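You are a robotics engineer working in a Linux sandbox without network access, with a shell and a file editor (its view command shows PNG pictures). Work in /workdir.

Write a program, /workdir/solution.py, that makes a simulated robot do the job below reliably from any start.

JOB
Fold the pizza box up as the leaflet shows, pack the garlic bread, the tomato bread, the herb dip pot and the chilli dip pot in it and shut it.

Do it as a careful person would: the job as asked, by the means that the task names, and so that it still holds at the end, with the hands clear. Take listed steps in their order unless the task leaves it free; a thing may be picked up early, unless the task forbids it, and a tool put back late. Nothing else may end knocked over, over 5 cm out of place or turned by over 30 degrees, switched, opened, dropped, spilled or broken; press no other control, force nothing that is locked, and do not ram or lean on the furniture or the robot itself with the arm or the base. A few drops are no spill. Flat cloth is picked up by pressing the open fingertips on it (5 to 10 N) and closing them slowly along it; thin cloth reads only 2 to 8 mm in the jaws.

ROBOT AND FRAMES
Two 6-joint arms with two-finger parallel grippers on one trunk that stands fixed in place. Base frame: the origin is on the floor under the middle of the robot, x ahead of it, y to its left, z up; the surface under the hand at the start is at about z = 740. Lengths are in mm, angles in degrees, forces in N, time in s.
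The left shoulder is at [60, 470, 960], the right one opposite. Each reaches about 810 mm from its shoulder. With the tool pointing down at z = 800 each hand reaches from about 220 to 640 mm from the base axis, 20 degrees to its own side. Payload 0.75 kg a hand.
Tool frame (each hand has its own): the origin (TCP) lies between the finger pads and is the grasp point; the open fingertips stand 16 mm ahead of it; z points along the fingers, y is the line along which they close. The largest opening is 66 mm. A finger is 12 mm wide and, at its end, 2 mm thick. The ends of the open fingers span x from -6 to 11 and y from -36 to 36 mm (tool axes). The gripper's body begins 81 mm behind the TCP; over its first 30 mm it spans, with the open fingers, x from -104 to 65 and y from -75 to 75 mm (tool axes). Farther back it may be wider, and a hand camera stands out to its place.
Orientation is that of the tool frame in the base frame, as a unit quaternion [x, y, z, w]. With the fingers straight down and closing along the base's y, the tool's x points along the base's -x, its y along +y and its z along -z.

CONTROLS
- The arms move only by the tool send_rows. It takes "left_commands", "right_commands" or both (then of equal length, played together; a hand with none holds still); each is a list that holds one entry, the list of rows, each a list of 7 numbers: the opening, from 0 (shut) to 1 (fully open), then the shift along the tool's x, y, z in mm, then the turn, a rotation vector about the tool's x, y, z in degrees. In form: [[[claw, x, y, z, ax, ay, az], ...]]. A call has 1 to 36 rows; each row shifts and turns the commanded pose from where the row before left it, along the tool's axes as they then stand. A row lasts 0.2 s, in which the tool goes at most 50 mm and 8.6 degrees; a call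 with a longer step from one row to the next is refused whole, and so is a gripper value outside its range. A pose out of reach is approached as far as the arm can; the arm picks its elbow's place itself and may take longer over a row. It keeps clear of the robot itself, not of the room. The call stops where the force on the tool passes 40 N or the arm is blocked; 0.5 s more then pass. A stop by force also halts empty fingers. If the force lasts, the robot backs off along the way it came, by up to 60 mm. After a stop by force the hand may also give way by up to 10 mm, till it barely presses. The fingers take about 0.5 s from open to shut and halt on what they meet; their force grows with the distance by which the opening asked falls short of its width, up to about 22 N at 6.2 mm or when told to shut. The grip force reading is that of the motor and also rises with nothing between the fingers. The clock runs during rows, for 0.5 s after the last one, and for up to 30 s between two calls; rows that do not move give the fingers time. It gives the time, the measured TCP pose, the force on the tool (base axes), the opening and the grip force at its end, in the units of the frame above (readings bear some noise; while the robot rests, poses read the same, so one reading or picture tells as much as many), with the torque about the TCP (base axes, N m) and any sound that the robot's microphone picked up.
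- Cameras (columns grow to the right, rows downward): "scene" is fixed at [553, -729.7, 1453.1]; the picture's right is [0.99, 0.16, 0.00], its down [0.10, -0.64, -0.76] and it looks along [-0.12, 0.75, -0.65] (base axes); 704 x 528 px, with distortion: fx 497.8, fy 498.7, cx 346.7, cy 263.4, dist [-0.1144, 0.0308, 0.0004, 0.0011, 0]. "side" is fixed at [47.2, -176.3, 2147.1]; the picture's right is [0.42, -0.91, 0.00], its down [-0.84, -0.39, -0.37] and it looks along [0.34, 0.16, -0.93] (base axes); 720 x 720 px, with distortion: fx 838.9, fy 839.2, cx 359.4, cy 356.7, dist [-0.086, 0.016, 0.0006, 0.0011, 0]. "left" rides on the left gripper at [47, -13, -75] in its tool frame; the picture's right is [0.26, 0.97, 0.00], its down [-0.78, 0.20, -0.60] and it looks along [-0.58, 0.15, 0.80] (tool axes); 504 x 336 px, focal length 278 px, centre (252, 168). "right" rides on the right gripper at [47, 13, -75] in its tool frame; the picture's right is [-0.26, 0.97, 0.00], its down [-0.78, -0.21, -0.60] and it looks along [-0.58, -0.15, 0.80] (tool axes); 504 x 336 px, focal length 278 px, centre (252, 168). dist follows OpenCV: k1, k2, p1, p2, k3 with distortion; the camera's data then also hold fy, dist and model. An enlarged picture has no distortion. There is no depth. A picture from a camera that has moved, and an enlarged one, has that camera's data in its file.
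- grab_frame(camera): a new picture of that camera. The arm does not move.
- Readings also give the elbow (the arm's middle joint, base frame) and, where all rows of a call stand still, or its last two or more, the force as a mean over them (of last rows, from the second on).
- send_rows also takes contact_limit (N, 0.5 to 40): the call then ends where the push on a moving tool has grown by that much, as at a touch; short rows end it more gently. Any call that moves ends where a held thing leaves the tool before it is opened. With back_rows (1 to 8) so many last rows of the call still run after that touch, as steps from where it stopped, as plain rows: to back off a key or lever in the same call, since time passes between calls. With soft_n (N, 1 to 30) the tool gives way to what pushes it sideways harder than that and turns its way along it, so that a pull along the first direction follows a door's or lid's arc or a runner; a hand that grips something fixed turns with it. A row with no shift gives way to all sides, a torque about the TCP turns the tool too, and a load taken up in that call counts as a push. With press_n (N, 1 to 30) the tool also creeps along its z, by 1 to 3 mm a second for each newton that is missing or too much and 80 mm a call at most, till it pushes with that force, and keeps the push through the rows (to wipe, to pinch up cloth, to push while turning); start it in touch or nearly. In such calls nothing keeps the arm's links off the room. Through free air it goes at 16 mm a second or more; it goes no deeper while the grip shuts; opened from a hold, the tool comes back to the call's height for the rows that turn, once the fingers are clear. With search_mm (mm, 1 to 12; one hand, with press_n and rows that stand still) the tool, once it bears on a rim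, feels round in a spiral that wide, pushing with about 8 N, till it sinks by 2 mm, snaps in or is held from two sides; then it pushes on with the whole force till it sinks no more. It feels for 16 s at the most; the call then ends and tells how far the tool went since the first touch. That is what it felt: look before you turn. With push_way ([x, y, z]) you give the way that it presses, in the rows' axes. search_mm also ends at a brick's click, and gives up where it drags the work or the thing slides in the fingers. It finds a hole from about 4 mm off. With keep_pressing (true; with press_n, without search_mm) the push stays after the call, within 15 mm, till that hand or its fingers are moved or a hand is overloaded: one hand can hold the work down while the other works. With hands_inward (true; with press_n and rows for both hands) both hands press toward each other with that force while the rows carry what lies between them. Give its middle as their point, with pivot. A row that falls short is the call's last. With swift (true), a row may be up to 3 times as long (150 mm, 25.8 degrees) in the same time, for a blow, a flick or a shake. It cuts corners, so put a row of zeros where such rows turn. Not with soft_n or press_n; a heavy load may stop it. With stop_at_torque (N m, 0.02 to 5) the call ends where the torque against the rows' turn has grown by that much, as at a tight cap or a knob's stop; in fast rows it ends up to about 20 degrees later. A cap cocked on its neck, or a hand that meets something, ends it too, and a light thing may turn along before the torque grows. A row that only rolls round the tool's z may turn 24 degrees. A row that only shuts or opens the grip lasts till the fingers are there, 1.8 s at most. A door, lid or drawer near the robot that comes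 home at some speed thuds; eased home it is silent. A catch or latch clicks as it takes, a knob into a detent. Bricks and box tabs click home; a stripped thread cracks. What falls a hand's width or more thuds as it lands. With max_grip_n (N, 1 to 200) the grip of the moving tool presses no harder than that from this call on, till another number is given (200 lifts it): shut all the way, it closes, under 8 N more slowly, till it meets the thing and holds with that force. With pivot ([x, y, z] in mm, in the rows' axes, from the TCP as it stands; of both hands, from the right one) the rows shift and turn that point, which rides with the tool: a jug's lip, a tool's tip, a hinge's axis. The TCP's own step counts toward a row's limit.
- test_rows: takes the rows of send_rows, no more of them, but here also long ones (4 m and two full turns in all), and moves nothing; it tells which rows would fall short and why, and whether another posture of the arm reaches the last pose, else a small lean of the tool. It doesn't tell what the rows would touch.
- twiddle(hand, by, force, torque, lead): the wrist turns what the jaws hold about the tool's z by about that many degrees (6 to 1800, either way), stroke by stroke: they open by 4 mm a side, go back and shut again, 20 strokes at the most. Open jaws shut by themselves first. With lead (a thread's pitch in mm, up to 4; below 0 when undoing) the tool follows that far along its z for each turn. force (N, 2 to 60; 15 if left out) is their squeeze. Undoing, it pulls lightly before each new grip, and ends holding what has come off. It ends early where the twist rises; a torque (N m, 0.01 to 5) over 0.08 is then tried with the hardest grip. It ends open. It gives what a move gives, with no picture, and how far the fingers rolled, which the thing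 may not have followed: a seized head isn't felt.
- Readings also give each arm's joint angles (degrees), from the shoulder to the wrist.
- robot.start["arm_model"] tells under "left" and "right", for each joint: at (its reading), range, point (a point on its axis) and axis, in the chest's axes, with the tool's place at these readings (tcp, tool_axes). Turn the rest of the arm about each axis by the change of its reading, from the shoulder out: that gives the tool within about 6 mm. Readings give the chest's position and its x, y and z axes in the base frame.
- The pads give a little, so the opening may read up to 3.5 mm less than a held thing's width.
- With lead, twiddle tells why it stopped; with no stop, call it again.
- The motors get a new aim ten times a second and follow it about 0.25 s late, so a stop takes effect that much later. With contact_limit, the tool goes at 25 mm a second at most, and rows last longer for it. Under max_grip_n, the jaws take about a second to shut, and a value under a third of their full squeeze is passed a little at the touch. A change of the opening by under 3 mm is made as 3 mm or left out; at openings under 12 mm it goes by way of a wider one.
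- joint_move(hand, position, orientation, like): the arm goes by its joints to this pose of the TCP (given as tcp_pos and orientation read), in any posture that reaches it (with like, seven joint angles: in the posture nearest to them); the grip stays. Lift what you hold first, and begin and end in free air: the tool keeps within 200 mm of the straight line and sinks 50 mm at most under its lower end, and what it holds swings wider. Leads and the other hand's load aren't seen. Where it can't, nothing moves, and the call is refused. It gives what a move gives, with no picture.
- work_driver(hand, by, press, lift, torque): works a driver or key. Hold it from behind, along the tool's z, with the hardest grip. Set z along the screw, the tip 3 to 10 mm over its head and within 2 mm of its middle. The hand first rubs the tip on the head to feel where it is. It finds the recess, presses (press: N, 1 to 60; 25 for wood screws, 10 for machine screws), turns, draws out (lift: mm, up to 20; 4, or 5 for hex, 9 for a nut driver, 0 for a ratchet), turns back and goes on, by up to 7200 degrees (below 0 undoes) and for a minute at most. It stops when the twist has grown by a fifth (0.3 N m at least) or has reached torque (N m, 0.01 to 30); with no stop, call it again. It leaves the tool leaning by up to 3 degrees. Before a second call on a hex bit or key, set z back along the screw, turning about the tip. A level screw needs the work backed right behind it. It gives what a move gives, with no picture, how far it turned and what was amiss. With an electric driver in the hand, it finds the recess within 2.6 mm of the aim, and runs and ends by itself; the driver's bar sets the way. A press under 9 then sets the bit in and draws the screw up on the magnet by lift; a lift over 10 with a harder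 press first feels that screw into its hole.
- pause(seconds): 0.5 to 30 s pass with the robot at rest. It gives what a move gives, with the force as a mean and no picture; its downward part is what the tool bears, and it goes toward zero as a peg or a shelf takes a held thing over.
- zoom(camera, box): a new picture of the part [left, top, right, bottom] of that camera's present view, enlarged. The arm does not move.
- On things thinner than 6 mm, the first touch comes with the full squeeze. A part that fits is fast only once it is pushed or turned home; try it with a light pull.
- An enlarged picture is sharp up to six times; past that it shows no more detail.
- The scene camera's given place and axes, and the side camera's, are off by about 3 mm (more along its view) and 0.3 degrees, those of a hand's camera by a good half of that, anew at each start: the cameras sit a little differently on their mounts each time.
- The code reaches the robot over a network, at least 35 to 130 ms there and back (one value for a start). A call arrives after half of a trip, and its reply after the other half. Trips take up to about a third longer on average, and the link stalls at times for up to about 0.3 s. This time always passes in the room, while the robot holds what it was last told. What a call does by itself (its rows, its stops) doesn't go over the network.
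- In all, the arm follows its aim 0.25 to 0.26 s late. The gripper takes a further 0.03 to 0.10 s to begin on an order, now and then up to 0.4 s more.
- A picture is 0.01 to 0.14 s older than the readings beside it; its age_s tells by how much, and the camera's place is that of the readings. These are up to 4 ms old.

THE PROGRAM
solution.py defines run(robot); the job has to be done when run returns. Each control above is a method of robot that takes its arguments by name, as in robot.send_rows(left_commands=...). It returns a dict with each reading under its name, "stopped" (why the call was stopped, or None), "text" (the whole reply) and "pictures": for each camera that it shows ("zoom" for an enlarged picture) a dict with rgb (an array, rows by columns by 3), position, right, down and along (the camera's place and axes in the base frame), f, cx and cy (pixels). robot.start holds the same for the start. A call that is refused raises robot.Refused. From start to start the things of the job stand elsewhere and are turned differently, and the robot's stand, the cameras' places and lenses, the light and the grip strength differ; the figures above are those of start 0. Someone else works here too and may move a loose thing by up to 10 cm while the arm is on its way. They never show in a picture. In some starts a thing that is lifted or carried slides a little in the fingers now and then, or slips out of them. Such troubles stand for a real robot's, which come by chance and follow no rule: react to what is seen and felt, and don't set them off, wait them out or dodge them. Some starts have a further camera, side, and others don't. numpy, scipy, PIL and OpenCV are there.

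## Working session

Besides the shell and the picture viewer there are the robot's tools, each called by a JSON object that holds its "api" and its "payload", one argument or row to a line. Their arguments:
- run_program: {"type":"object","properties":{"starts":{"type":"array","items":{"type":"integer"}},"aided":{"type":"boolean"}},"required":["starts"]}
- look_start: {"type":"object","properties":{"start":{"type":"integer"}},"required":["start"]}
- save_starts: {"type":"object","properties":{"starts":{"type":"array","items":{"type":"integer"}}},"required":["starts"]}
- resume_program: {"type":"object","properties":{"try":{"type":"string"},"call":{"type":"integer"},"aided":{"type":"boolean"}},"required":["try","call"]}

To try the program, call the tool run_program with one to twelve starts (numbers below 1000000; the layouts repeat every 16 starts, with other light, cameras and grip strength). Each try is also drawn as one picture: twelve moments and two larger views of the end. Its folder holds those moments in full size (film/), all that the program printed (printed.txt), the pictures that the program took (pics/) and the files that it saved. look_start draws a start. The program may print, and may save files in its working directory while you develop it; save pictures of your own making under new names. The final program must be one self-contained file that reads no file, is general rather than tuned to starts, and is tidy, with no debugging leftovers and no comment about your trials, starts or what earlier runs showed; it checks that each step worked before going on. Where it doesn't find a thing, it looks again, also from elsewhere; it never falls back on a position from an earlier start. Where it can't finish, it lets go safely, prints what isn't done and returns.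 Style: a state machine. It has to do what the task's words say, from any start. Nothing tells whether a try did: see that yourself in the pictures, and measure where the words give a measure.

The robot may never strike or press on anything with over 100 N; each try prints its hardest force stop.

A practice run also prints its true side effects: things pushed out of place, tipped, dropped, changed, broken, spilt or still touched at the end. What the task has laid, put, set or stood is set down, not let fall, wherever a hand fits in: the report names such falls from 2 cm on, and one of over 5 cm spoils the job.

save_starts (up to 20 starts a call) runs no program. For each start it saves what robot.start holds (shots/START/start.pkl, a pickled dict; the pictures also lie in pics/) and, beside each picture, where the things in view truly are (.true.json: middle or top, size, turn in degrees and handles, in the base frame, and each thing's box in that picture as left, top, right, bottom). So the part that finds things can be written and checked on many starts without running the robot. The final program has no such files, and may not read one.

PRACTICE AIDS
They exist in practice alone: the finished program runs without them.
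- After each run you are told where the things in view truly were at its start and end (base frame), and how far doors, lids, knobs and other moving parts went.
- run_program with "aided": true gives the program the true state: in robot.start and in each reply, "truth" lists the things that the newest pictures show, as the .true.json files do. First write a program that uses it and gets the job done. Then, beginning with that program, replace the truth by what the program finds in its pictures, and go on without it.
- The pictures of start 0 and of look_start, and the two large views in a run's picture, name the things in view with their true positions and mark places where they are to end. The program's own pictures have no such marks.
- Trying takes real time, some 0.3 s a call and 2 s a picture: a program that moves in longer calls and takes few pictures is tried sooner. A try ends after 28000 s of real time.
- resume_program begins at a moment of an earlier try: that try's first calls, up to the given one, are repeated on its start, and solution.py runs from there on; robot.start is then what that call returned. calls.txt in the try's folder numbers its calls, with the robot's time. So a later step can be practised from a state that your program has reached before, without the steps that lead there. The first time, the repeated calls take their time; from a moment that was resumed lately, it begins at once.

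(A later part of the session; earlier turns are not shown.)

```bash
cd /workdir && ls && wc -l src/*.py dev/*.py && cat build.sh && cat dev/dev.py
```

```text
__pycache__
build.sh
dev
exp
old
pics
runs
shots
solution.py
src
start0
t1.py
t2.py
t3.py
t4.py
t5.py
t6.py
t7.py
t8.py
t9.py
   158 src/a_geom.py
    99 src/b_cam.py
   298 src/c_box.py
   135 src/d_room.py
   270 src/e_arm.py
   318 src/f_work.py
   357 src/g_fold.py
   297 src/m_job.py
    19 dev/base.py
    95 dev/dev.py
    15 dev/fitk.py
    45 dev/flat.py
    30 dev/kin.py
    19 dev/lay.py
    68 dev/lib.py
    11 dev/mos.py
     8 dev/off.py
    28 dev/ortho.py
    16 dev/vis.py
  2286 total
#!/bin/bash
# build.sh dev "DEV.update(...)" : dev build;  build.sh : final build
cd /workdir
if [ -n "$1" ]; then (cat src/*.py dev/dev.py; echo "$2") > solution.py; else cat src/*.py | grep -v 'DEBUG' > solution.py; fi
python3 -m py_compile solution.py

# development helpers, appended after the src modules
import pickle, os, time, glob, sys, types, traceback
np.set_printoptions(precision=1, suppress=True, linewidth=200)
DEV = dict(stop=None, resume=None, max_trouble=3, until=None)
class _Halt(BaseException): pass
def DEBUG(*a):
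    if a: print(*a)
_call = Rig.call
def _logged(self, control, **kw):
    r = _call(self, control, **kw)
    self.n = getattr(self, 'n', 0) + 1
    if r.get('pictures') and 'truth' in r: self.tr = {t['name']: t for t in r['truth']}
    if r.get('stopped'): print('  STOP', self.n, r['stopped'][:150])
    for l in r['text'].split('\n'):
        if 'heard' in l.lower() or 'short' in l.lower(): print('  >>', self.n, l[:150])
    return r
Rig.call = _logged
SHORT = {'base': 'tip', 'near wall': 'nW', 'far wall': 'fW', 'near front ear': 'nFE', 'far front ear': 'fFE', 'near back ear': 'nBE', 'far back ear': 'fBE', 'front wall': 'FW', 'wall top': 'WT', 'inner wall': 'IW', 'back wall': 'BW', 'lid': 'lid', 'near wing': 'nWg', 'far wing': 'fWg', 'flap': 'flap'}
def _true(rig):
    T = getattr(rig, 'tr', {}); out = {}
    for name in NAMES:
        k = 'pizza box ' + name.replace('near wall', 'right side').replace('far wall', 'left side').replace('near', 'right').replace('far', 'left').replace('wing', 'lid wing').replace('flap', 'lid flap')
        if k in T and 'now' in T[k]: out[name] = T[k]['now']
    b = T.get('pizza box')
    if b: out['base'] = b['tilt']; out['pose'] = vec(*b['centre'][:2], b['yaw'] % 360 - 180)
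    return out
def _plain(v): return dict(rgb=v.rgb, p=v.p, R=v.R, f=v.f, c=v.c, dist=v.dist, doubt=v.doubt)
_view = Arm.view
def _keep(self):
    self.last = _view(self); return self.last
Arm.view = _keep
def DEBUG_LOOK(job, arm, seen, leeway, views=None):
    T = _true(job.rig); b = seen.box; n = job.rig.n
    pickle.dump(dict(views=[_plain(v) for v in views or [arm.last]], before=job.box.state, leeway=leeway, unsure=job.unsure, after=b.state, true=T), open(f'look_{n:04d}.pkl', 'wb'))
    show = [k for k in NAMES if k in job.unsure or (k in T and abs(T[k] - b[k]) > (12 if 'ear' in k else 5) and not (job.locked and k in ('wall top', 'inner wall')))]
    print(f"  look {n} {arm.name[0] if arm else '*'} {seen.share:.2f}/{seen.count}", b.state[:3], 'err', (b.state[:3] - T['pose']) if 'pose' in T else '',
          ' '.join(f"{SHORT[k]} {b[k]:.0f}" + (f"/{T[k]:.0f}" if k in T else '') for k in show))
_w = []
def DEBUG_W(arm, end=False):
    _w.append(round(arm.width(), 1))
    if end: print('   w', *_w); _w.clear()
def DEBUG_MISS(job, arm): print('   miss', (arm.pose()[0] - arm.aimed()[0]) @ job.box.B, 'F', arm.read('contact_force') @ job.box.B)
def snap(job, P, half=170, cam='side'):
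    rig = job.rig; v = View(DEV['pics0'][cam]); q = v.project(np.array(P, float)); w, h = v.size
    r = half * v.f[0] / np.linalg.norm(P - v.p)
    return rig.call('zoom', camera=cam, box=[int(max(0, q[0] - r * w / h)), int(max(0, q[1] - r)), int(min(w, q[0] + r * w / h)), int(min(h, q[1] + r))])
def DEBUG_SNAP(job, tag):
    if not hasattr(job.rig, 'tr'): return
    T = {}
    for cam in ('side', 'scene'): snap(job, job.box.P(0, -50, 80), 190, cam); T.update(_true(job.rig))
    print('  snap', job.rig.n, tag, T.get('pose'), ' '.join(f"{SHORT[k]} {T[k]:.0f}" for k in NAMES if k in T and 'ear' not in k))
def DEBUG_SURVEY(job, seen): print('survey', job.box.state[:3], seen.share, seen.count, _true(job.rig).get('pose'))
def DEBUG_ROOM(job, found):
    print('edge', job.room.edge, *[f"{t.name[:4]} {t.x:.0f},{t.y:.0f},{t.yaw:.0f} s{t.score:.2f};" for t in found])
    pickle.dump(([_plain(v) for v in job.views], job.box.state), open('survey.pkl', 'wb'))
    h = (job.room.distance < 0).sum(2); cv2.imwrite('room.png', cv2.resize(cv2.applyColorMap((h * 6).astype(np.uint8), cv2.COLORMAP_JET)[::-1, ::-1], None, fx=4, fy=4, interpolation=0))
def DEBUG_THING(job, t):
    T = getattr(job.rig, 'tr', {}).get(t.name)
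    pickle.dump(dict(views=[_plain(a.last) for a in job.rig.arms], box=job.box.state, seen=tuple(t), true=T), open(f'thing_{job.rig.n:04d}.pkl', 'wb'))
    print(f"  thing {job.rig.n} {t.name[:4]} {t.x:.0f},{t.y:.0f},{t.yaw:.0f} s{t.score:.2f}", T and (T['centre'], T['yaw'], T['tilt']))
def _reg():
    m = types.ModuleType('devmod'); sys.modules['devmod'] = m
    for k, v in list(globals().items()):
        if isinstance(v, type) and v.__module__ in (__name__, 'devmod', 'builtins') and k in ('Job', 'Folder', 'Worker', 'Rig', 'Arm', 'View', 'Box', 'Room', 'Thing'): v.__module__ = 'devmod'; setattr(m, k, v)
def DEBUG_START(job):
    DEV['t0'] = time.time(); DEV['troubles'] = 0
    if DEV['resume']:
        _reg(); robot = job.rig.robot; run, n = DEV['resume']
        old, state, DEV['pics0'] = pickle.load(open(glob.glob(f'/workdir/runs/{run}*/state_{n}.pkl')[0], 'rb'))
        job.__dict__.update(old.__dict__); job.rig.robot, job.rig.reading = robot, robot.start
        return state
    DEV['pics0'] = {k: v for k, v in job.rig.robot.start['pictures'].items() if k in ('side', 'scene')}
    return 'survey'
def DEBUG_STATE(job, state):
    rig = job.rig; n = getattr(rig, 'n', 0)
    if n and state != 'find_things':
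        _reg(); robot, rig.robot = rig.robot, None
        keep = [a.__dict__.pop('last', None) for a in rig.arms]; big = {k: job.room.__dict__.pop(k) for k in 'xyz'}
        job.room.distance = job.room.distance.astype(np.float32); sc = job.scene; job.scene = sc.placed(sc.p, sc.R)
        for k in ('rgb', 'smooth', 'light', 'warm', 'hidden', 'card', 'table', 'evidence'): job.scene.__dict__.pop(k, None)
        pickle.dump((job, state, DEV['pics0']), open(f'state_{n}.pkl', 'wb')); rig.robot = robot; job.room.__dict__.update(big)
        for a, k in zip(rig.arms, keep): a.last = k
    print(f"== {state} @{n} t={rig.reading['time_s']:.0f} real={time.time() - DEV['t0']:.0f}", flush=True)
    if state == DEV['until']: raise _Halt
def DEBUG_TROUBLE(job):
    print('   at', ' < '.join(f.name for f in traceback.extract_tb(sys.exc_info()[2])[:0:-1]))
    try: DEBUG_SNAP(job, 'trouble')
    except Exception as e: print(e)
    DEV['troubles'] += 1
    if DEV['troubles'] > DEV['max_trouble']: raise _Halt
_run = run
def run(robot):
    try: _run(robot)
    except _Halt: print('HALT')
```

```bash
cd /workdir && cat src/a_geom.py src/b_cam.py
```

```text
"""Folds a pizza box from its blank, packs two breads and two dip pots in it and shuts it."""
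import math
from collections import Counter, namedtuple

import cv2
import numpy as np
from scipy.ndimage import distance_transform_edt, map_coordinates
from scipy.optimize import least_squares
from scipy.spatial.distance import cdist
from scipy.spatial.transform import Rotation

TABLE = 740.0
X, Y, Z = np.eye(3)
HANDS = ("left", "right")


class Trouble(Exception):
    """A move has not gone as planned."""


class NoRoom(Trouble):
    """A move cannot be made wherever the box is put."""


# ------------------------------------------------------------------ geometry

def vec(*a):
    return np.array(a, float)


def unit(v):
    v = np.asarray(v, float)
    return v / np.linalg.norm(v)


def sin(deg):
    return math.sin(math.radians(deg))


def cos(deg):
    return math.cos(math.radians(deg))


def cross(a, b):
    return vec(a[1] * b[2] - a[2] * b[1], a[2] * b[0] - a[0] * b[2], a[0] * b[1] - a[1] * b[0])


def turn(axis, deg):
    return cv2.Rodrigues(unit(axis) * math.radians(deg))[0]


def rotvec(R):
    return np.degrees(Rotation.from_matrix(R).as_rotvec())


def from_rotvec(w):
    return cv2.Rodrigues(np.radians(w))[0]


def rx(a):
    c, s = math.cos(a), math.sin(a)
    return np.array([[1, 0, 0], [0, c, -s], [0, s, c]])


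def ry(a):
    c, s = math.cos(a), math.sin(a)
    return np.array([[c, 0, s], [0, 1, 0], [-s, 0, c]])


def rz(a):
    c, s = math.cos(a), math.sin(a)
    return np.array([[c, -s, 0], [s, c, 0], [0, 0, 1]])


def axes(housing, lean=None):
    """The tool's axes with the fingers down and its motor housing toward a level direction.

    With `lean`, the wrist leans toward that vector by as many degrees as it is long."""
    R = np.column_stack([-housing, cross(Z, housing), -Z])
    if lean is not None and np.any(lean):
        R = turn(cross(Z, lean), np.linalg.norm(lean)) @ R
    return R


def jacobian(f, x, step=0.01):
    r = f(x)
    return r, np.column_stack([(f(x + step * e) - r) / step for e in np.eye(len(x))])


# ---------------------------------------------------------------- kinematics

MIRROR = {"left": vec(-1, 1, 1, -1, 1, -1), "right": np.ones(6)}
LOW = np.radians([-175, -104, 2, -175, -105, -175])
HIGH = np.radians([175, 70, 178, 175, 126, 175])
UPPER, FORE, HAND = vec(60, 0, 300), 300.0, 199.8
FLANGE = np.array([[0, 0, 1], [0, 1, 0], [-1, 0, 0.0]])
ERROR_SPREAD = np.r_[1.5, 0.7, 0.7, 4, 2, 4, 5, 5, 3, 4, 2, 2, 1, 1, 1, 2, 2, 2, 0.2, 0.2, 0.2]
STIFFNESS = vec(2.0, 4.6, 4.0, 1.65, 2.2, 0.5)
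NO_ERROR = np.zeros(len(ERROR_SPREAD))


def links(shoulder, q, e=NO_ERROR):
    """Elbow, wrist, TCP, tool axes and joint axes of an arm whose build is off by e."""
    q = q + np.radians(e[:6])
    r1 = rz(q[0])
    r2 = r1 @ ry(q[1])
    r3 = r2 @ ry(q[2] - math.pi / 2)
    r4 = r3 @ rx(q[3])
    r5 = r4 @ ry(q[4])
    r6 = r5 @ rx(q[5])
    elbow = shoulder + e[6:9] + r1[:, 0] * e[9] + r2 @ UPPER + r2[:, 2] * e[10]
    wrist = elbow + r3[:, 0] * (FORE + e[11]) + r4 @ e[12:15]
    R = r6 @ FLANGE
    tcp = wrist + R[:, 2] * HAND + R @ e[15:18]
    if e is not NO_ERROR:
        R = R @ from_rotvec(e[18:])
    return elbow, wrist, tcp, R, np.array([Z, r2[:, 1], r3[:, 1], r4[:, 0], r5[:, 1], r6[:, 0]])


def forward(shoulder, q, e=NO_ERROR):
    return links(shoulder, q, e)[2:4]


def inverse(shoulder, p, R, like):
    """The joint angles of a pose with the wrist set as in `like`, or None if it is out of reach."""
    w = p - HAND * R[:, 2] - shoulder
    out = math.hypot(w[0], w[1])
    d, upper, bend = math.hypot(out, w[2]), np.linalg.norm(UPPER), math.atan2(UPPER[0], UPPER[2])
    if not 100 < d < upper + FORE - 0.1:
        return None
    q1 = math.atan2(w[1], w[0])
    q2 = math.atan2(out, w[2]) - math.acos((upper**2 + d * d - FORE**2) / (2 * upper * d)) - bend
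    q3 = math.pi - math.acos((upper**2 + FORE**2 - d * d) / (2 * upper * FORE)) + bend
    M = (rz(q1) @ ry(q2 + q3 - math.pi / 2)).T @ R @ FLANGE.T
    q = vec(q1, q2, q3, math.atan2(M[1, 0], -M[2, 0]), math.acos(max(-1, min(1, M[0, 0]))),
            math.atan2(M[0, 1], M[0, 2]))
    if like[4] < 0:
        q[3:] = q[3] - math.copysign(math.pi, q[3]), -q[4], q[5] + math.pi
    q[5] += 2 * math.pi * round((like[5] - q[5]) / (2 * math.pi))
    return q


def give_way(shoulder, q, force):
    """How far each joint's aim has to lie beyond it for the fingertips to push with a force."""
    elbow, wrist, tcp, R, axes = links(shoulder, q)
    levers = (tcp + 16 * R[:, 2] - np.array([shoulder, shoulder, elbow, wrist, wrist, wrist])) / 1000
    return np.radians((np.cross(levers, force) * axes).sum(1) / STIFFNESS)


def sag_and_friction(shoulder, q):
    """How far each joint gives way to the arm's weight, and half of its dead band."""
    elbow, wrist, tcp, R, axes = links(shoulder, q)
    arms = np.array([elbow - shoulder, wrist - elbow, tcp - wrist, 100 * R[:, 0]]) / 1000
    give = np.array([[0, 0, 0, 0], [3.35, 2.05, 0.88, 0], [0, 1.58, 0.65, 0],
                     [0, 0, 2.47, -0.91], [0, 0, 1.85, -1.07], [0, 0, 0, 0]])
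    sag = (np.cross(give @ arms, -Z) * axes).sum(1)
    return np.radians(sag), np.radians([0.26, 0.13 + 0.51 * abs(sag[1]), 0.45, 0.17, 0.15, 0.3])

# ------------------------------------------------------------------- cameras

class View:
    """A picture, what its colours tell, and the camera that took it."""

    def __init__(self, picture):
        self.rgb = np.asarray(picture["rgb"])
        self.p = np.array(picture["position"], float)
        self.R = np.column_stack([picture["right"], picture["down"], picture["along"]])
        self.f = vec(picture["f"], picture.get("fy", picture["f"]))
        self.c = vec(picture["cx"], picture["cy"])
        self.dist = np.array(picture["dist"], float) if "dist" in picture else None
        self.size = vec(*self.rgb.shape[1::-1])
        self.doubt = vec(1.5, 1.5, 1.5)
        self.smooth = cv2.GaussianBlur(self.rgb.astype(np.float32), (0, 0), 0.7)
        bright = self.smooth.sum(-1)
        self.light = np.log(bright + 40)
        self.warm = self.smooth[..., 0] - self.smooth[..., 2]
        tint = self.warm / (bright + 60)
        robot = ((self.smooth.max(-1) < 75) & (np.abs(self.warm) < 16)).astype(np.uint8)
        self.hidden = cv2.dilate(cv2.erode(robot, np.ones((5, 5))), np.ones((11, 11)))
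        self.card = np.clip((tint - 0.06) / 0.04, 0, 1)
        self.table = np.clip((-tint - 0.05) / 0.04, 0, 1) * (self.smooth[..., 2] > self.smooth[..., 1])
        evidence = (1.25 * self.card - 0.75 * self.table - 0.25) * (1 - self.hidden)
        self.evidence = cv2.resize(evidence.astype(np.float32), None, fx=0.5, fy=0.5, interpolation=cv2.INTER_AREA)

    def placed(self, p, R):
        other = object.__new__(View)
        other.__dict__.update(self.__dict__, p=p, R=R)
        return other

    def moved(self, x, about):
        """The view from a camera that is shifted by x[:3] and turned by x[3:] about a point."""
        R = from_rotvec(x[3:])
        return self.placed(about + R @ (self.p - about) + x[:3], R @ self.R)

    def depth(self, P):
        return (P - self.p) @ self.R[:, 2]

    def project(self, P):
        d = (P - self.p) @ self.R
        a = d[..., :2] / np.maximum(d[..., 2:], 1e-3)
        if self.dist is not None:
            k1, k2, p1, p2, k3 = self.dist
            x, y = np.clip(a[..., 0], -1.5, 1.5), np.clip(a[..., 1], -1.5, 1.5)
            r = x * x + y * y
            s = 1 + k1 * r + k2 * r * r + k3 * r**3
            a = np.stack([x * s + 2 * p1 * x * y + p2 * (r + 2 * x * x),
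                          y * s + p1 * (r + 2 * y * y) + 2 * p2 * x * y], -1)
        return self.c + self.f * a

    def normals(self, P, along, out):
        """Pixels of edge points, and the picture's unit vectors across the edge, to the side `out`."""
        q = self.project(P)
        n = (self.project(P + along) - q)[:, ::-1] * [1, -1]
        n /= np.maximum(np.linalg.norm(n, axis=1), 1e-9)[:, None]
        return q, n * np.where(((self.project(P + out) - q) * n).sum(1) < 0, -1, 1)[:, None]

    def mask(self, polygons, scale=1.0):
        """The pixels that some flat polygons cover."""
        mask = np.zeros((self.size[::-1] * scale).round().astype(int), np.uint8)
        for P in polygons:
            d = self.depth(P) - 20
            if d.min() < 0:
                ahead = []
                for a, b, da, db in zip(P, np.roll(P, -1, 0), d, np.roll(d, -1)):
                    ahead += [a] * int(da > 0) + [a + (b - a) * da / (da - db + 1e-9)] * int(da * db < 0)
                P = np.array(ahead)
            if len(P):
                cv2.fillPoly(mask, [((self.project(P) * scale - 0.5) * 16).astype(np.int32)], 1, shift=4)
        return mask

    def from_above(self, image, corner, shape, mm, z):
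        """An image as it lies on a level plane, zero where unseen. Index i runs along x, j along y."""
        i, j = np.indices(shape)
        q = self.project(np.stack([corner[0] + mm * i, corner[1] + mm * j, np.full(shape, z)], -1)) - 0.5
        return cv2.remap(image.astype(np.float32), np.clip(q, -9, 9999).astype(np.float32), None, cv2.INTER_LINEAR)


def sample(image, pixels, order=1, outside=np.nan):
    return map_coordinates(image, [pixels[..., 1] - 0.5, pixels[..., 0] - 0.5], order=order, cval=outside)


def falls(image, hidden, q, n, reach):
    """Offsets along the normals, and how steeply the image falls at each."""
    s = np.arange(-reach - 1.5, reach + 1.6, 0.5)
    line = q[:, None] + s[None, :, None] * n[:, None]
    profile = sample(image, line)
    return s[2:-2], np.nan_to_num(profile[:, :-4] - profile[:, 4:]) * (sample(hidden, line[:, 2:-2], 0, 1) == 0)


def steepest(s, fall, least):
    """The offset of the steepest near fall along each normal, and which of them are clear edges."""
    k = np.clip(np.argmax(fall * np.exp(-(s / s[-1])**2 / 2), 1), 1, len(s) - 2)
    a, b, c = (fall[np.arange(len(k)), k + i] for i in (-1, 0, 1))
    offset = s[k] + 0.25 * np.clip((a - c) / np.minimum(a - 2 * b + c, -1e-6), -2, 2)
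    return offset, (b > least) & (a > 0) & (c > 0)
```

```bash
cd /workdir && cat src/c_box.py src/d_room.py
```

```text
# ------------------------------------------------------------------- the box

def both_halves(half):
    return half + [(-u, v) for u, v in reversed(half)]


def pair(name, parent, out, outline):
    """A panel on the far side of the box and its twin on the near side."""
    return {f"{side} {name}": (parent.format(side), vec(s * out[0], out[1], 0), [(s * u, v) for u, v in outline])
            for side, s in SIDES.items()}


SIDES = {"near": -1, "far": 1}
CARD = 3.0
# Each panel's parent, its way out from the crease, and its outline, which begins on that crease.
# Base and back wall both have their angle taken from the table, as the base can tip about their crease.
# In the flat blank, u runs across it to the far side and v along it from the lid to the front wall.
PANELS = {
    "base": ("", Y, both_halves([(91.5, -96.5), (91.5, 96.6)])),
    **pair("wall", "base", X, [(91.5, -92.9), (139.5, -92.9), (139.5, 93.4), (91.5, 93.4)]),
    **pair("front ear", "{} wall", Y, [(95, 93.4), (95, 154.5), (127.5, 154.5), (137.5, 134), (137.5, 93.4)]),
    **pair("back ear", "{} wall", -Y, [(95, -92.9), (95, -147), (127, -147), (137.3, -128), (137.5, -92.9)]),
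    "front wall": ("base", Y, both_halves([(92.7, 96.6), (92.7, 144.6)])),
    "wall top": ("front wall", Y, both_halves([(88.5, 144.6), (88.5, 151.5)])),
    "inner wall": ("wall top", Y, both_halves([(88.3, 151.5), (85.3, 198.7), (69, 198.7), (65, 201.7),
                                               (35.5, 201.7), (32, 198.7)])),
    "back wall": ("", -Y, both_halves([(91.4, -96.5), (91.4, -144.5)])),
    "lid": ("back wall", -Y, both_halves([(87.2, -144.5), (87.2, -327.5)])),
    **pair("wing", "lid", X, [(87.2, -150), (94, -151), (100, -154.5), (110, -164.5), (118.7, -177),
                              (127, -193.5), (127, -303.5), (87.2, -320)]),
    "flap": ("lid", -Y, both_halves([(82, -327.5), (70, -365.8)])),
}
NAMES = list(PANELS)
OUTLINES = [np.array([(u, v, CARD / 2) for u, v in outline]) for _, _, outline in PANELS.values()]
LEAST_ANGLE = vec(*(-30 if name == "lid" else 0 for name in NAMES))
MAP_CORNER = vec(-150, -380)


def study_panels():
    """Points along all outlines (panel, place, way along, way out), a map of the flat blank,
    and for each panel the creases that move it."""
    edges, flat = [], np.full((1200, 600), 255, np.uint8)
    moved_by = np.zeros((len(NAMES), len(NAMES)))
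    for k, (outline, (parent, _, _)) in enumerate(zip(OUTLINES, PANELS.values())):
        cv2.fillPoly(flat, [np.round((outline[:, :2] - MAP_CORNER) * 2).astype(np.int32)], k)
        sense = np.sign(np.cross(outline, np.roll(outline, -1, 0))[:, 2].sum())
        for a, b in zip(outline, np.roll(outline, -1, 0)):
            length = np.linalg.norm(b - a)
            for t in (np.arange(length // 6) + 0.5) / max(length // 6, 1):
                edges.append((k, a + t * (b - a), unit(b - a), sense * cross(unit(b - a), Z)))
        if parent:
            moved_by[k] = moved_by[NAMES.index(parent)]
        moved_by[k, k] = 1
    return (*map(np.array, zip(*edges)), flat, moved_by)


EDGE_PANEL, EDGE_PLACE, EDGE_ALONG, EDGE_OUT, FLAT_MAP, MOVED_BY = study_panels()
Edges = namedtuple("Edges", "index P q n outer")


class Box:
    """The box on the table: x and y of its base, its turn, and the angle of each crease."""

    def __init__(self, state):
        self.state = np.array(state, float)
        self.origin, self.yaw = vec(*self.state[:2], TABLE), self.state[2]
        self.B = rz(math.radians(self.yaw))
        self.U, self.V = self.B[:, 0], self.B[:, 1]
        self._frames = None

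    @staticmethod
    def flat(x, y, yaw):
        return Box(np.r_[x, y, yaw, np.zeros(len(NAMES))])

    def __getitem__(self, name):
        return self.state[3 + NAMES.index(name)]

    def folded(self, angles):
        state = self.state.copy()
        for name, angle in angles.items():
            state[3 + NAMES.index(name)] = angle
        return Box(state)

    def at(self, x, y, yaw):
        return Box(np.r_[x, y, yaw, self.state[3:]])

    def place(self, stations):
        """Takes stations from the box's frame (u, v, height) into the room."""
        return [s._replace(p=None if s.p is None else self.origin + self.B @ s.p,
                           R=None if s.R is None else self.B @ s.R,
                           push=None if s.push is None else self.B @ s.push) for s in stations]

    def P(self, u, v, z):
        return self.origin + self.B @ vec(u, v, z)

    def frames(self):
        """Each panel's turn and shift from the flat blank into the room."""
        if self._frames is None:
            frames = {"": (self.B, self.origin)}
            for (name, (parent, out, _)), outline, angle in zip(PANELS.items(), OUTLINES, self.state[3:]):
                R, t = frames[parent]
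                folded = R @ turn(cross(out, Z), angle)
                frames[name] = folded, t + (R - folded) @ outline[0]
            self._frames = [np.array([frames[name][i] for name in NAMES]) for i in (0, 1)]
        return self._frames

    def polygons(self):
        return [outline @ R.T + t for outline, R, t in zip(OUTLINES, *self.frames())]

    def points(self):
        Rs, ts = self.frames()
        return np.einsum("nij,nj->ni", Rs[EDGE_PANEL], EDGE_PLACE) + ts[EDGE_PANEL]

    def surface(self):
        """The points of the outlines, and some across the lid."""
        P = self.points()
        lid = P[EDGE_PANEL == NAMES.index("lid")][::4]
        return np.concatenate([P[::2]] + [lid.mean(0) + k * (lid - lid.mean(0)) for k in (0.25, 0.62)])

    def first_hit(self, eye, P):
        """Which panel each ray from the eye through P meets first (-1: none), and how far beyond P."""
        Rs, ts = self.frames()
        start, way = np.einsum("kij,ki->kj", Rs, eye - ts), (P - eye) @ Rs
        t = (CARD / 2 - start[:, 2:]) / (way[..., 2] + 1e-9)
        cell = np.clip((start[:, None, :2] + t[..., None] * way[..., :2] - MAP_CORNER) * 2 + 0.5, 0, [599, 1199])
        cell = cell.astype(int)
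        t[(FLAT_MAP[cell[..., 1], cell[..., 0]] != np.arange(len(NAMES))[:, None]) | (t <= 0)] = np.inf
        nearest = t.min(0)
        return np.where(nearest < np.inf, t.argmin(0), -1), (nearest - 1) * np.linalg.norm(P - eye, axis=1)

    def edges(self, view):
        """The edge points that a view should show: outer ones with no card behind them, and inner ones."""
        (Rs, ts), P = self.frames(), self.points()
        q = view.project(P)
        index = np.flatnonzero(np.all((q > 3) & (q < view.size - 3), 1) & (view.depth(P) > 30))
        P, R = P[index], Rs[EDGE_PANEL[index]]
        along, out = (np.einsum("nij,nj->ni", R, way[index]) for way in (EDGE_ALONG, EDGE_OUT))
        across = np.cross(P - view.p, along)
        sideways = np.linalg.norm(across, axis=1)
        across *= (np.sign((across * out).sum(1)) / (sideways + 1e-9))[:, None]
        behind, beyond = self.first_hit(view.p, P + across * (2 + view.depth(P) / view.f[0] * 1.5)[:, None])
        normal = Rs[behind][:, :, 2]
        slanted = np.abs((normal * R[:, :, 2]).sum(1)) < 0.8
        apart = np.abs(((P - ts[behind]) * normal).sum(1) - CARD / 2) > 4
        seen = (self.first_hit(view.p, P + 0.5 * out)[1] > -4) & (sideways > 0.25 * view.depth(P))
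        seen &= (behind < 0) | (apart & (beyond > 0)) | (slanted & (beyond > -6))
        outer = behind < 0
        P = P + across * (outer * CARD / 2 * np.abs((across * R[:, :, 2]).sum(1)))[:, None]
        return Edges(index[seen], P[seen], *view.normals(P[seen], along[seen], across[seen]), outer[seen])

    def gradients(self, index, P, g):
        """How g . P changes with each number of the state, for points of the outlines."""
        Rs, ts = self.frames()
        creases = np.array([R @ outline[0] + t for outline, R, t in zip(OUTLINES, Rs, ts)])
        ways = np.array([R @ cross(PANELS[name][1], Z) for name, R in zip(NAMES, Rs)])
        swing = (np.cross(P, g) @ ways.T - g @ np.cross(ways, creases).T) * MOVED_BY[EDGE_PANEL[index]]
        return np.c_[g[:, :2], np.radians(np.cross(P - self.origin, g)[:, 2]), np.radians(swing)]


# ------------------------------------------------- finding the box in pictures

Sighting = namedtuple("Sighting", "box spread share count")


def find_edges(view, edges, reach):
    """How far from where it is expected each edge lies in the picture, and which are found."""
    offset, found = steepest(*falls(view.warm, view.hidden, edges.q, edges.n, reach), 22)
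    found &= np.nan_to_num(sample(view.card, edges.q + (offset[:, None] + 2.5) * edges.n), nan=1) < 0.5
    s, fall = falls(view.light, view.hidden, edges.q, edges.n, min(reach, 4))
    inner_offset, inner_found = steepest(s, np.abs(fall), 0.08)
    return np.where(edges.outer, offset, inner_offset), np.where(edges.outer, found, inner_found & (reach < 7))


def cover_score(views, box):
    """How much card, and how little table, the box would cover."""
    polygons = box.polygons()
    return sum(4 * view.evidence[view.mask(polygons, 0.5) > 0].sum() for view in views)


def edge_score(views, box):
    """How well the pictures show the edges that the box would have."""
    score = 0
    for view in views:
        edges = box.edges(view)
        fall = np.abs(falls(view.light, view.hidden, edges.q, edges.n, 1.5)[1]).max(1)
        width = np.minimum(view.f[0] / view.depth(edges.P), 1.5) * (sample(view.hidden, edges.q, 0, 1) == 0)
        score += 25 * ((np.clip((fall - 0.04) / 0.1, 0, 1) - 0.4) * width).sum()
    return score


def climb(score, x, steps, first, last):
    """Pattern search for the highest score, with steps that shrink from `first` to `last` times."""
    best, size = score(x), first
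    while size >= last:
        tried = [x + sign * size * step for step in steps for sign in (1, -1)]
        scores = [score(y) for y in tried]
        if max(scores) > best + 1e-6:
            best, x = max(scores), tried[np.argmax(scores)]
        else:
            size /= 2
    return x


def slide_to_fit(views, box, leeway):
    """Shifts and turns the box, by about `leeway` mm, to where it covers the most card."""
    def score(x):
        away = (x - box.state[:3]) * [1, 1, 3] / leeway
        return cover_score(views, box.at(*x)) - 40 * away @ away

    turns = [np.r_[box.U[:2] * v * 0.006, 0.35] for v in (0, -120, -250)]
    return box.at(*climb(score, box.state[:3], [X, Y, *turns], max(leeway / 2, 3), 1.5))


def swing_to_fit(views, box, name, expected, spread):
    """Sets one crease to the angle that suits the pictures best."""
    tried = np.arange(LEAST_ANGLE[NAMES.index(name)], expected + 2.5 * spread + 1, 3.0)
    boxes = [box.folded({name: angle}) for angle in tried]
    scores = [cover_score(views, b) + edge_score(views, b) for b in boxes]
    return boxes[np.argmax(scores - 25 * np.minimum(((tried - expected) / spread)**2, 6))]


def fit_edges(views, box, prior, spread):
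    """Fits the whole state, and a small shift of each camera, to the edges in the pictures."""
    size = len(prior)
    x = np.r_[box.state, np.zeros(3 * len(views))]
    mean = np.r_[prior, x[size:]]
    firmness = 1 / np.concatenate([spread] + [view.doubt for view in views])**2
    for reach in (7, 5, 4, 3, 2.5):
        box, rows, misses, trust, expected, good = Box(x[:size]), [], [], [], 0, 0
        for k, view in enumerate(views):
            mine = slice(size + 3 * k, size + 3 * k + 3)
            view = view.placed(view.p + x[mine], view.R)
            edges = box.edges(view)
            offset, found = find_edges(view, edges, reach)
            g = np.column_stack([((view.project(edges.P + e) - edges.q) * edges.n).sum(1) for e in (X, Y, Z)])
            J = np.zeros((len(g), len(x)))
            J[:, :size], J[:, mine] = box.gradients(edges.index, edges.P, g), -g
            pixels = np.linalg.norm(g, axis=1)
            rows.append(J[found])
            misses.append(offset[found])
            trust.append(1 / (0.6 + (np.where(edges.outer, 1.0, 3.0) * pixels)**2)[found])
            clear = edges.outer & (sample(view.hidden, edges.q, 0, 1) == 0)
            expected += clear.sum()
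            good += (clear & found & (np.abs(offset) < 1.5 + 0.5 * pixels)).sum()
        J, miss, trust, step = np.concatenate(rows), np.concatenate(misses), np.concatenate(trust), 0 * x
        for _ in range(5):
            w = trust / (1 + (2.5 * (miss - J @ step) / reach)**2)**2
            information = J.T @ (J * w[:, None]) + np.diag(firmness)
            step = np.linalg.solve(information, J.T @ (w * miss) + firmness * (mean - x))
        x = x + step
    x[3:size] = np.maximum(x[3:size], LEAST_ANGLE)
    return Sighting(Box(x[:size]), np.sqrt(np.diag(np.linalg.inv(information)))[:size], good / max(expected, 1), good)


def track(views, box, leeway, changed):
    """Finds the box near where it was. `changed` gives creases with their likely angle and its spread."""
    spread = np.r_[leeway, leeway, leeway / 3, np.where(box.state[3:] == 0, 0.01, 3.0)]
    for name, (_, doubt) in changed.items():
        spread[3 + NAMES.index(name)] = doubt
    guess = box = box.folded({name: angle for name, (angle, _) in changed.items()})
    if leeway > 3:
        box = slide_to_fit(views, box, leeway)
    for _ in range(min(len(changed), 2)):
        box = box.at(*fit_edges(views, box, np.r_[guess.state[:3], box.state[3:]], spread).box.state[:3])
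        for name, (angle, doubt) in changed.items():
            box = swing_to_fit(views, box, name, angle, doubt)
    if changed:
        box = slide_to_fit(views, box, 3)
    seen = fit_edges(views, box, np.r_[guess.state[:3], box.state[3:]], spread)
    return seen._replace(box=Box(np.where(spread < 0.1, guess.state, seen.box.state)))


def search_near(views, box):
    """Tries the box as it is folded at all places and turns not too far from where it was."""
    tried = [box.state[:3] + (x, y, yaw) for x in range(-120, 121, 20) for y in range(-120, 121, 20)
             for yaw in range(-30, 31, 10)]
    return box.at(*max(tried, key=lambda x: cover_score(views, box.at(*x))))


def search_blank(views):
    """Tries the flat blank's shape all over the table."""
    corner, shape, mm = vec(-100, -750), (280, 400), 4.0
    evidence = sum(view.from_above(view.card - view.table, corner, shape, mm, TABLE) for view in views)
    best = (-np.inf, None)
    for yaw in range(-180, 180, 3):
        inner = np.zeros((201, 201), np.uint8)
        for polygon in Box.flat(0, 0, yaw).polygons():
            cv2.fillPoly(inner, [np.round(polygon[:, 1::-1] / mm + 100).astype(np.int32)], 1)
        rim = cv2.dilate(inner, np.ones((13, 13))) - inner
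        border = inner - cv2.erode(inner, np.ones((13, 13)))
        kernel = inner / inner.sum() + border / border.sum() - 1.5 * rim / rim.sum()
        score = cv2.filter2D(evidence, -1, kernel.astype(np.float32), borderType=cv2.BORDER_CONSTANT)
        at = np.unravel_index(np.argmax(score), shape)
        if score[at] > best[0]:
            best = (score[at], Box.flat(*(corner + mm * np.array(at)), yaw))
    return best[1]


# ------------------------------------------------------ the things to be packed

# Length, width and height, and the place in the box.
THINGS = {"garlic bread": (vec(89, 48, 20), (35, 28)), "tomato bread": (vec(89, 48, 20), (-35, 28)),
          "herb dip pot": (vec(53, 53, 22), (35, -49)), "chilli dip pot": (vec(53, 53, 22), (-35, -49))}


class Thing(namedtuple("Thing", "name x y yaw score")):
    """A bread or a pot where it was seen. A bread's length lies along `yaw`."""

    @property
    def is_bread(self):
        return "bread" in self.name

    @property
    def p(self):
        return vec(self.x, self.y, TABLE)

    def ring(self, z, scale=1.0):
        a = np.linspace(0, 2 * math.pi, 28, endpoint=False)
        round_ = np.column_stack([np.cos(a), np.sin(a), 0 * a])
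        shape = np.sign(round_) * np.abs(round_)**(0.75 if self.is_bread else 1) * THINGS[self.name][0] / 2
        return self.p + z * Z + scale * shape @ rz(math.radians(self.yaw)).T


def strange(view, box):
    """Up to 1 where a picture shows something that is neither table nor card, -1 on those, 0 on the robot."""
    chroma = np.log((view.smooth[..., ::2] + 8) / (view.smooth[..., 1:2] + 8))
    coloured = np.maximum(view.card, (chroma < -0.12).all(-1))
    pale = np.clip((view.smooth.min(-1) - 130) / 60, 0, 1)
    result = np.maximum(coloured, 0.7 * pale) * (1 - view.table) - view.table
    on_box = cv2.dilate(view.mask(box.polygons()), np.ones((5, 5))) > 0
    if (on_box & (view.card > 0.5)).sum() > 200:
        plain = on_box & (view.card > 0.5)
        off = chroma - np.median(chroma[plain], 0)
        deeper, other = off @ [0.8, -0.6], off @ [0.6, 0.8]
        lit = view.light > np.median(view.light[plain]) - 0.25
        odd = np.maximum(np.maximum(np.abs(other) / 0.09, -deeper / 0.18), deeper / np.where(lit, 0.16, 0.4))
        result = np.where(on_box, np.clip(3 * (odd - 1), -1, 1) * (1 - view.table) * (1 - view.hidden), result)
    return result.astype(np.float32)


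def search_thing(views, box, name, around, reach, taken):
    """The best match for a thing's shape within `reach` of a place, other than the things `taken`."""
    mm, n = 3.0, int(reach / 3) + 24
    corner, shape = around[:2] - n * mm, (2 * n + 1, 2 * n + 1)
    maps = [strange(view, box) for view in views]
    tops = np.array([view.from_above(m, corner, shape, mm, TABLE + 20) for view, m in zip(views, maps)])
    evidence = (tops.sum(0) / np.maximum(np.abs(tops).sum(0), 0.7)).astype(np.float32)
    places = corner + mm * np.indices(shape).transpose(1, 2, 0)
    allowed = np.linalg.norm(places - around[:2], axis=-1) <= reach
    for other in taken:
        allowed &= np.linalg.norm(places - other.p[:2], axis=-1) > 42
    best = Thing(name, *around[:2], 0, -1)
    for yaw in range(0, 180, 10) if best.is_bread else [0]:
        inner = np.zeros((47, 47), np.uint8)
        cv2.fillPoly(inner, [np.round(Thing(name, 0, 0, yaw, 0).ring(0)[:, 1::-1] / mm + 23).astype(np.int32)], 1)
        rim = cv2.dilate(inner, cv2.getStructuringElement(cv2.MORPH_ELLIPSE, (11, 11))) - inner
        kernel = (inner / inner.sum() - rim / rim.sum()).astype(np.float32) / 2
        score = np.where(allowed, cv2.filter2D(evidence, -1, kernel, borderType=cv2.BORDER_CONSTANT), -1)
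        at = np.unravel_index(np.argmax(score), shape)
        if score[at] > best.score:
            best = Thing(name, *places[at], yaw, score[at])

    def covered(x):
        thing, total = best._replace(x=x[0], y=x[1], yaw=x[2]), 0
        body = np.r_[thing.ring(THINGS[name][0][2], 0.97), thing.ring(2, 0.97 if thing.is_bread else 0.82)]
        for view, m in zip(views, maps):
            if view.depth(body).min() > 20:
                mask = np.zeros(m.shape, np.uint8)
                cv2.fillConvexPoly(mask, cv2.convexHull(((view.project(body) - 0.5) * 16).astype(np.int32)), 1, shift=4)
                total += m[mask > 0].sum()
        return total - 0.5 * ((x - best[1:4])**2).sum()

    return Thing(name, *climb(covered, vec(*best[1:4]), [X, Y, 2 * Z][:2 + best.is_bread], 4, 0.5), best.score)


def redness(views, thing):
    """How much more red than green the top of a thing looks."""
    values = []
    for view in views:
        q = view.project(np.concatenate([thing.ring(20, scale) for scale in (0.3, 0.55, 0.8)]))
        red, green = (sample(view.smooth[..., c], q) + 8 for c in (0, 1))
        values += np.log(red / green)[(sample(view.hidden, q, 0, 1) == 0) & (sample(view.table, q) < 0.5)].tolist()
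    return np.mean(values) if values else 0.0


# ------------------------------------------------------------------ the room

class Room:
    """What stands in the hands' way. A place is free once the table has been seen through it."""

    CORNER, SHAPE, CELL = vec(100, -700, TABLE), (80, 140, 42), 10.0

    def __init__(self):
        self.x, self.y, self.z = self.CORNER[:, None, None, None] + self.CELL * np.indices(self.SHAPE)
        self.free = np.zeros(self.SHAPE, bool)
        self.blue = np.zeros(self.SHAPE[:2], bool)
        self.things = {}
        self.edge = None
        self.set_solid((self.x > 590 + 0.35 * (self.z - TABLE)) | ((self.z < TABLE + 160) & (self.y < -340)))

    def set_solid(self, solid):
        robot = (self.x < 185) & (self.z < 905)
        self.distance = distance_transform_edt(~(solid | robot)) * self.CELL - self.CELL / 2

    def carve(self, view, box):
        through = cv2.erode(np.maximum(view.table, view.card * view.mask(box.polygons())), np.ones((3, 3)))
        self.blue |= view.from_above(view.table, self.CORNER, self.SHAPE[:2], self.CELL, TABLE) > 0.9
        for k, z in enumerate(self.z[0, 0]):
            if z < view.p[2] - 30:
                self.free[..., k] |= view.from_above(through, self.CORNER, self.SHAPE[:2], self.CELL, z) > 0.9

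    def build(self):
        """What is not free and stands on the table is solid. It may lean away from the robot."""
        rows = self.blue.sum(0) > 8
        self.edge = np.percentile(self.x[self.blue.argmax(0), 0, 0][rows], 25) - self.CELL / 2
        floor = ~self.free[..., 0] & (self.x[..., 0] > self.edge + 25)
        for thing in self.things.values():
            floor &= np.hypot(self.x[..., 0] - thing.x, self.y[..., 0] - thing.y) > THINGS[thing.name][0][0] / 2 + 28
        solid = np.zeros(self.SHAPE, bool)
        solid[..., 0] = cv2.morphologyEx(floor.astype(np.uint8), cv2.MORPH_OPEN, np.ones((3, 3)))
        for k in range(1, self.SHAPE[2]):
            solid[..., k] = ~self.free[..., k] & (solid[..., k - 1] | np.roll(solid[..., k - 1], k % 2, 0))
        self.set_solid(solid)

    def clearance(self, P, radii=0.0, but=None):
        """The least distance of some balls from what stands in the room, but for one of the things."""
        least = (map_coordinates(self.distance, ((P - self.CORNER) / self.CELL).T, order=1, mode="nearest") - radii).min()
        for thing in self.things.values():
            if thing.name != but and np.abs(P - thing.p).max(1).min() < 130:
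                least = min(least, (cdist(P, thing.ring(12, 0.8)).min(1) - radii).min() - 8)
        return least
```

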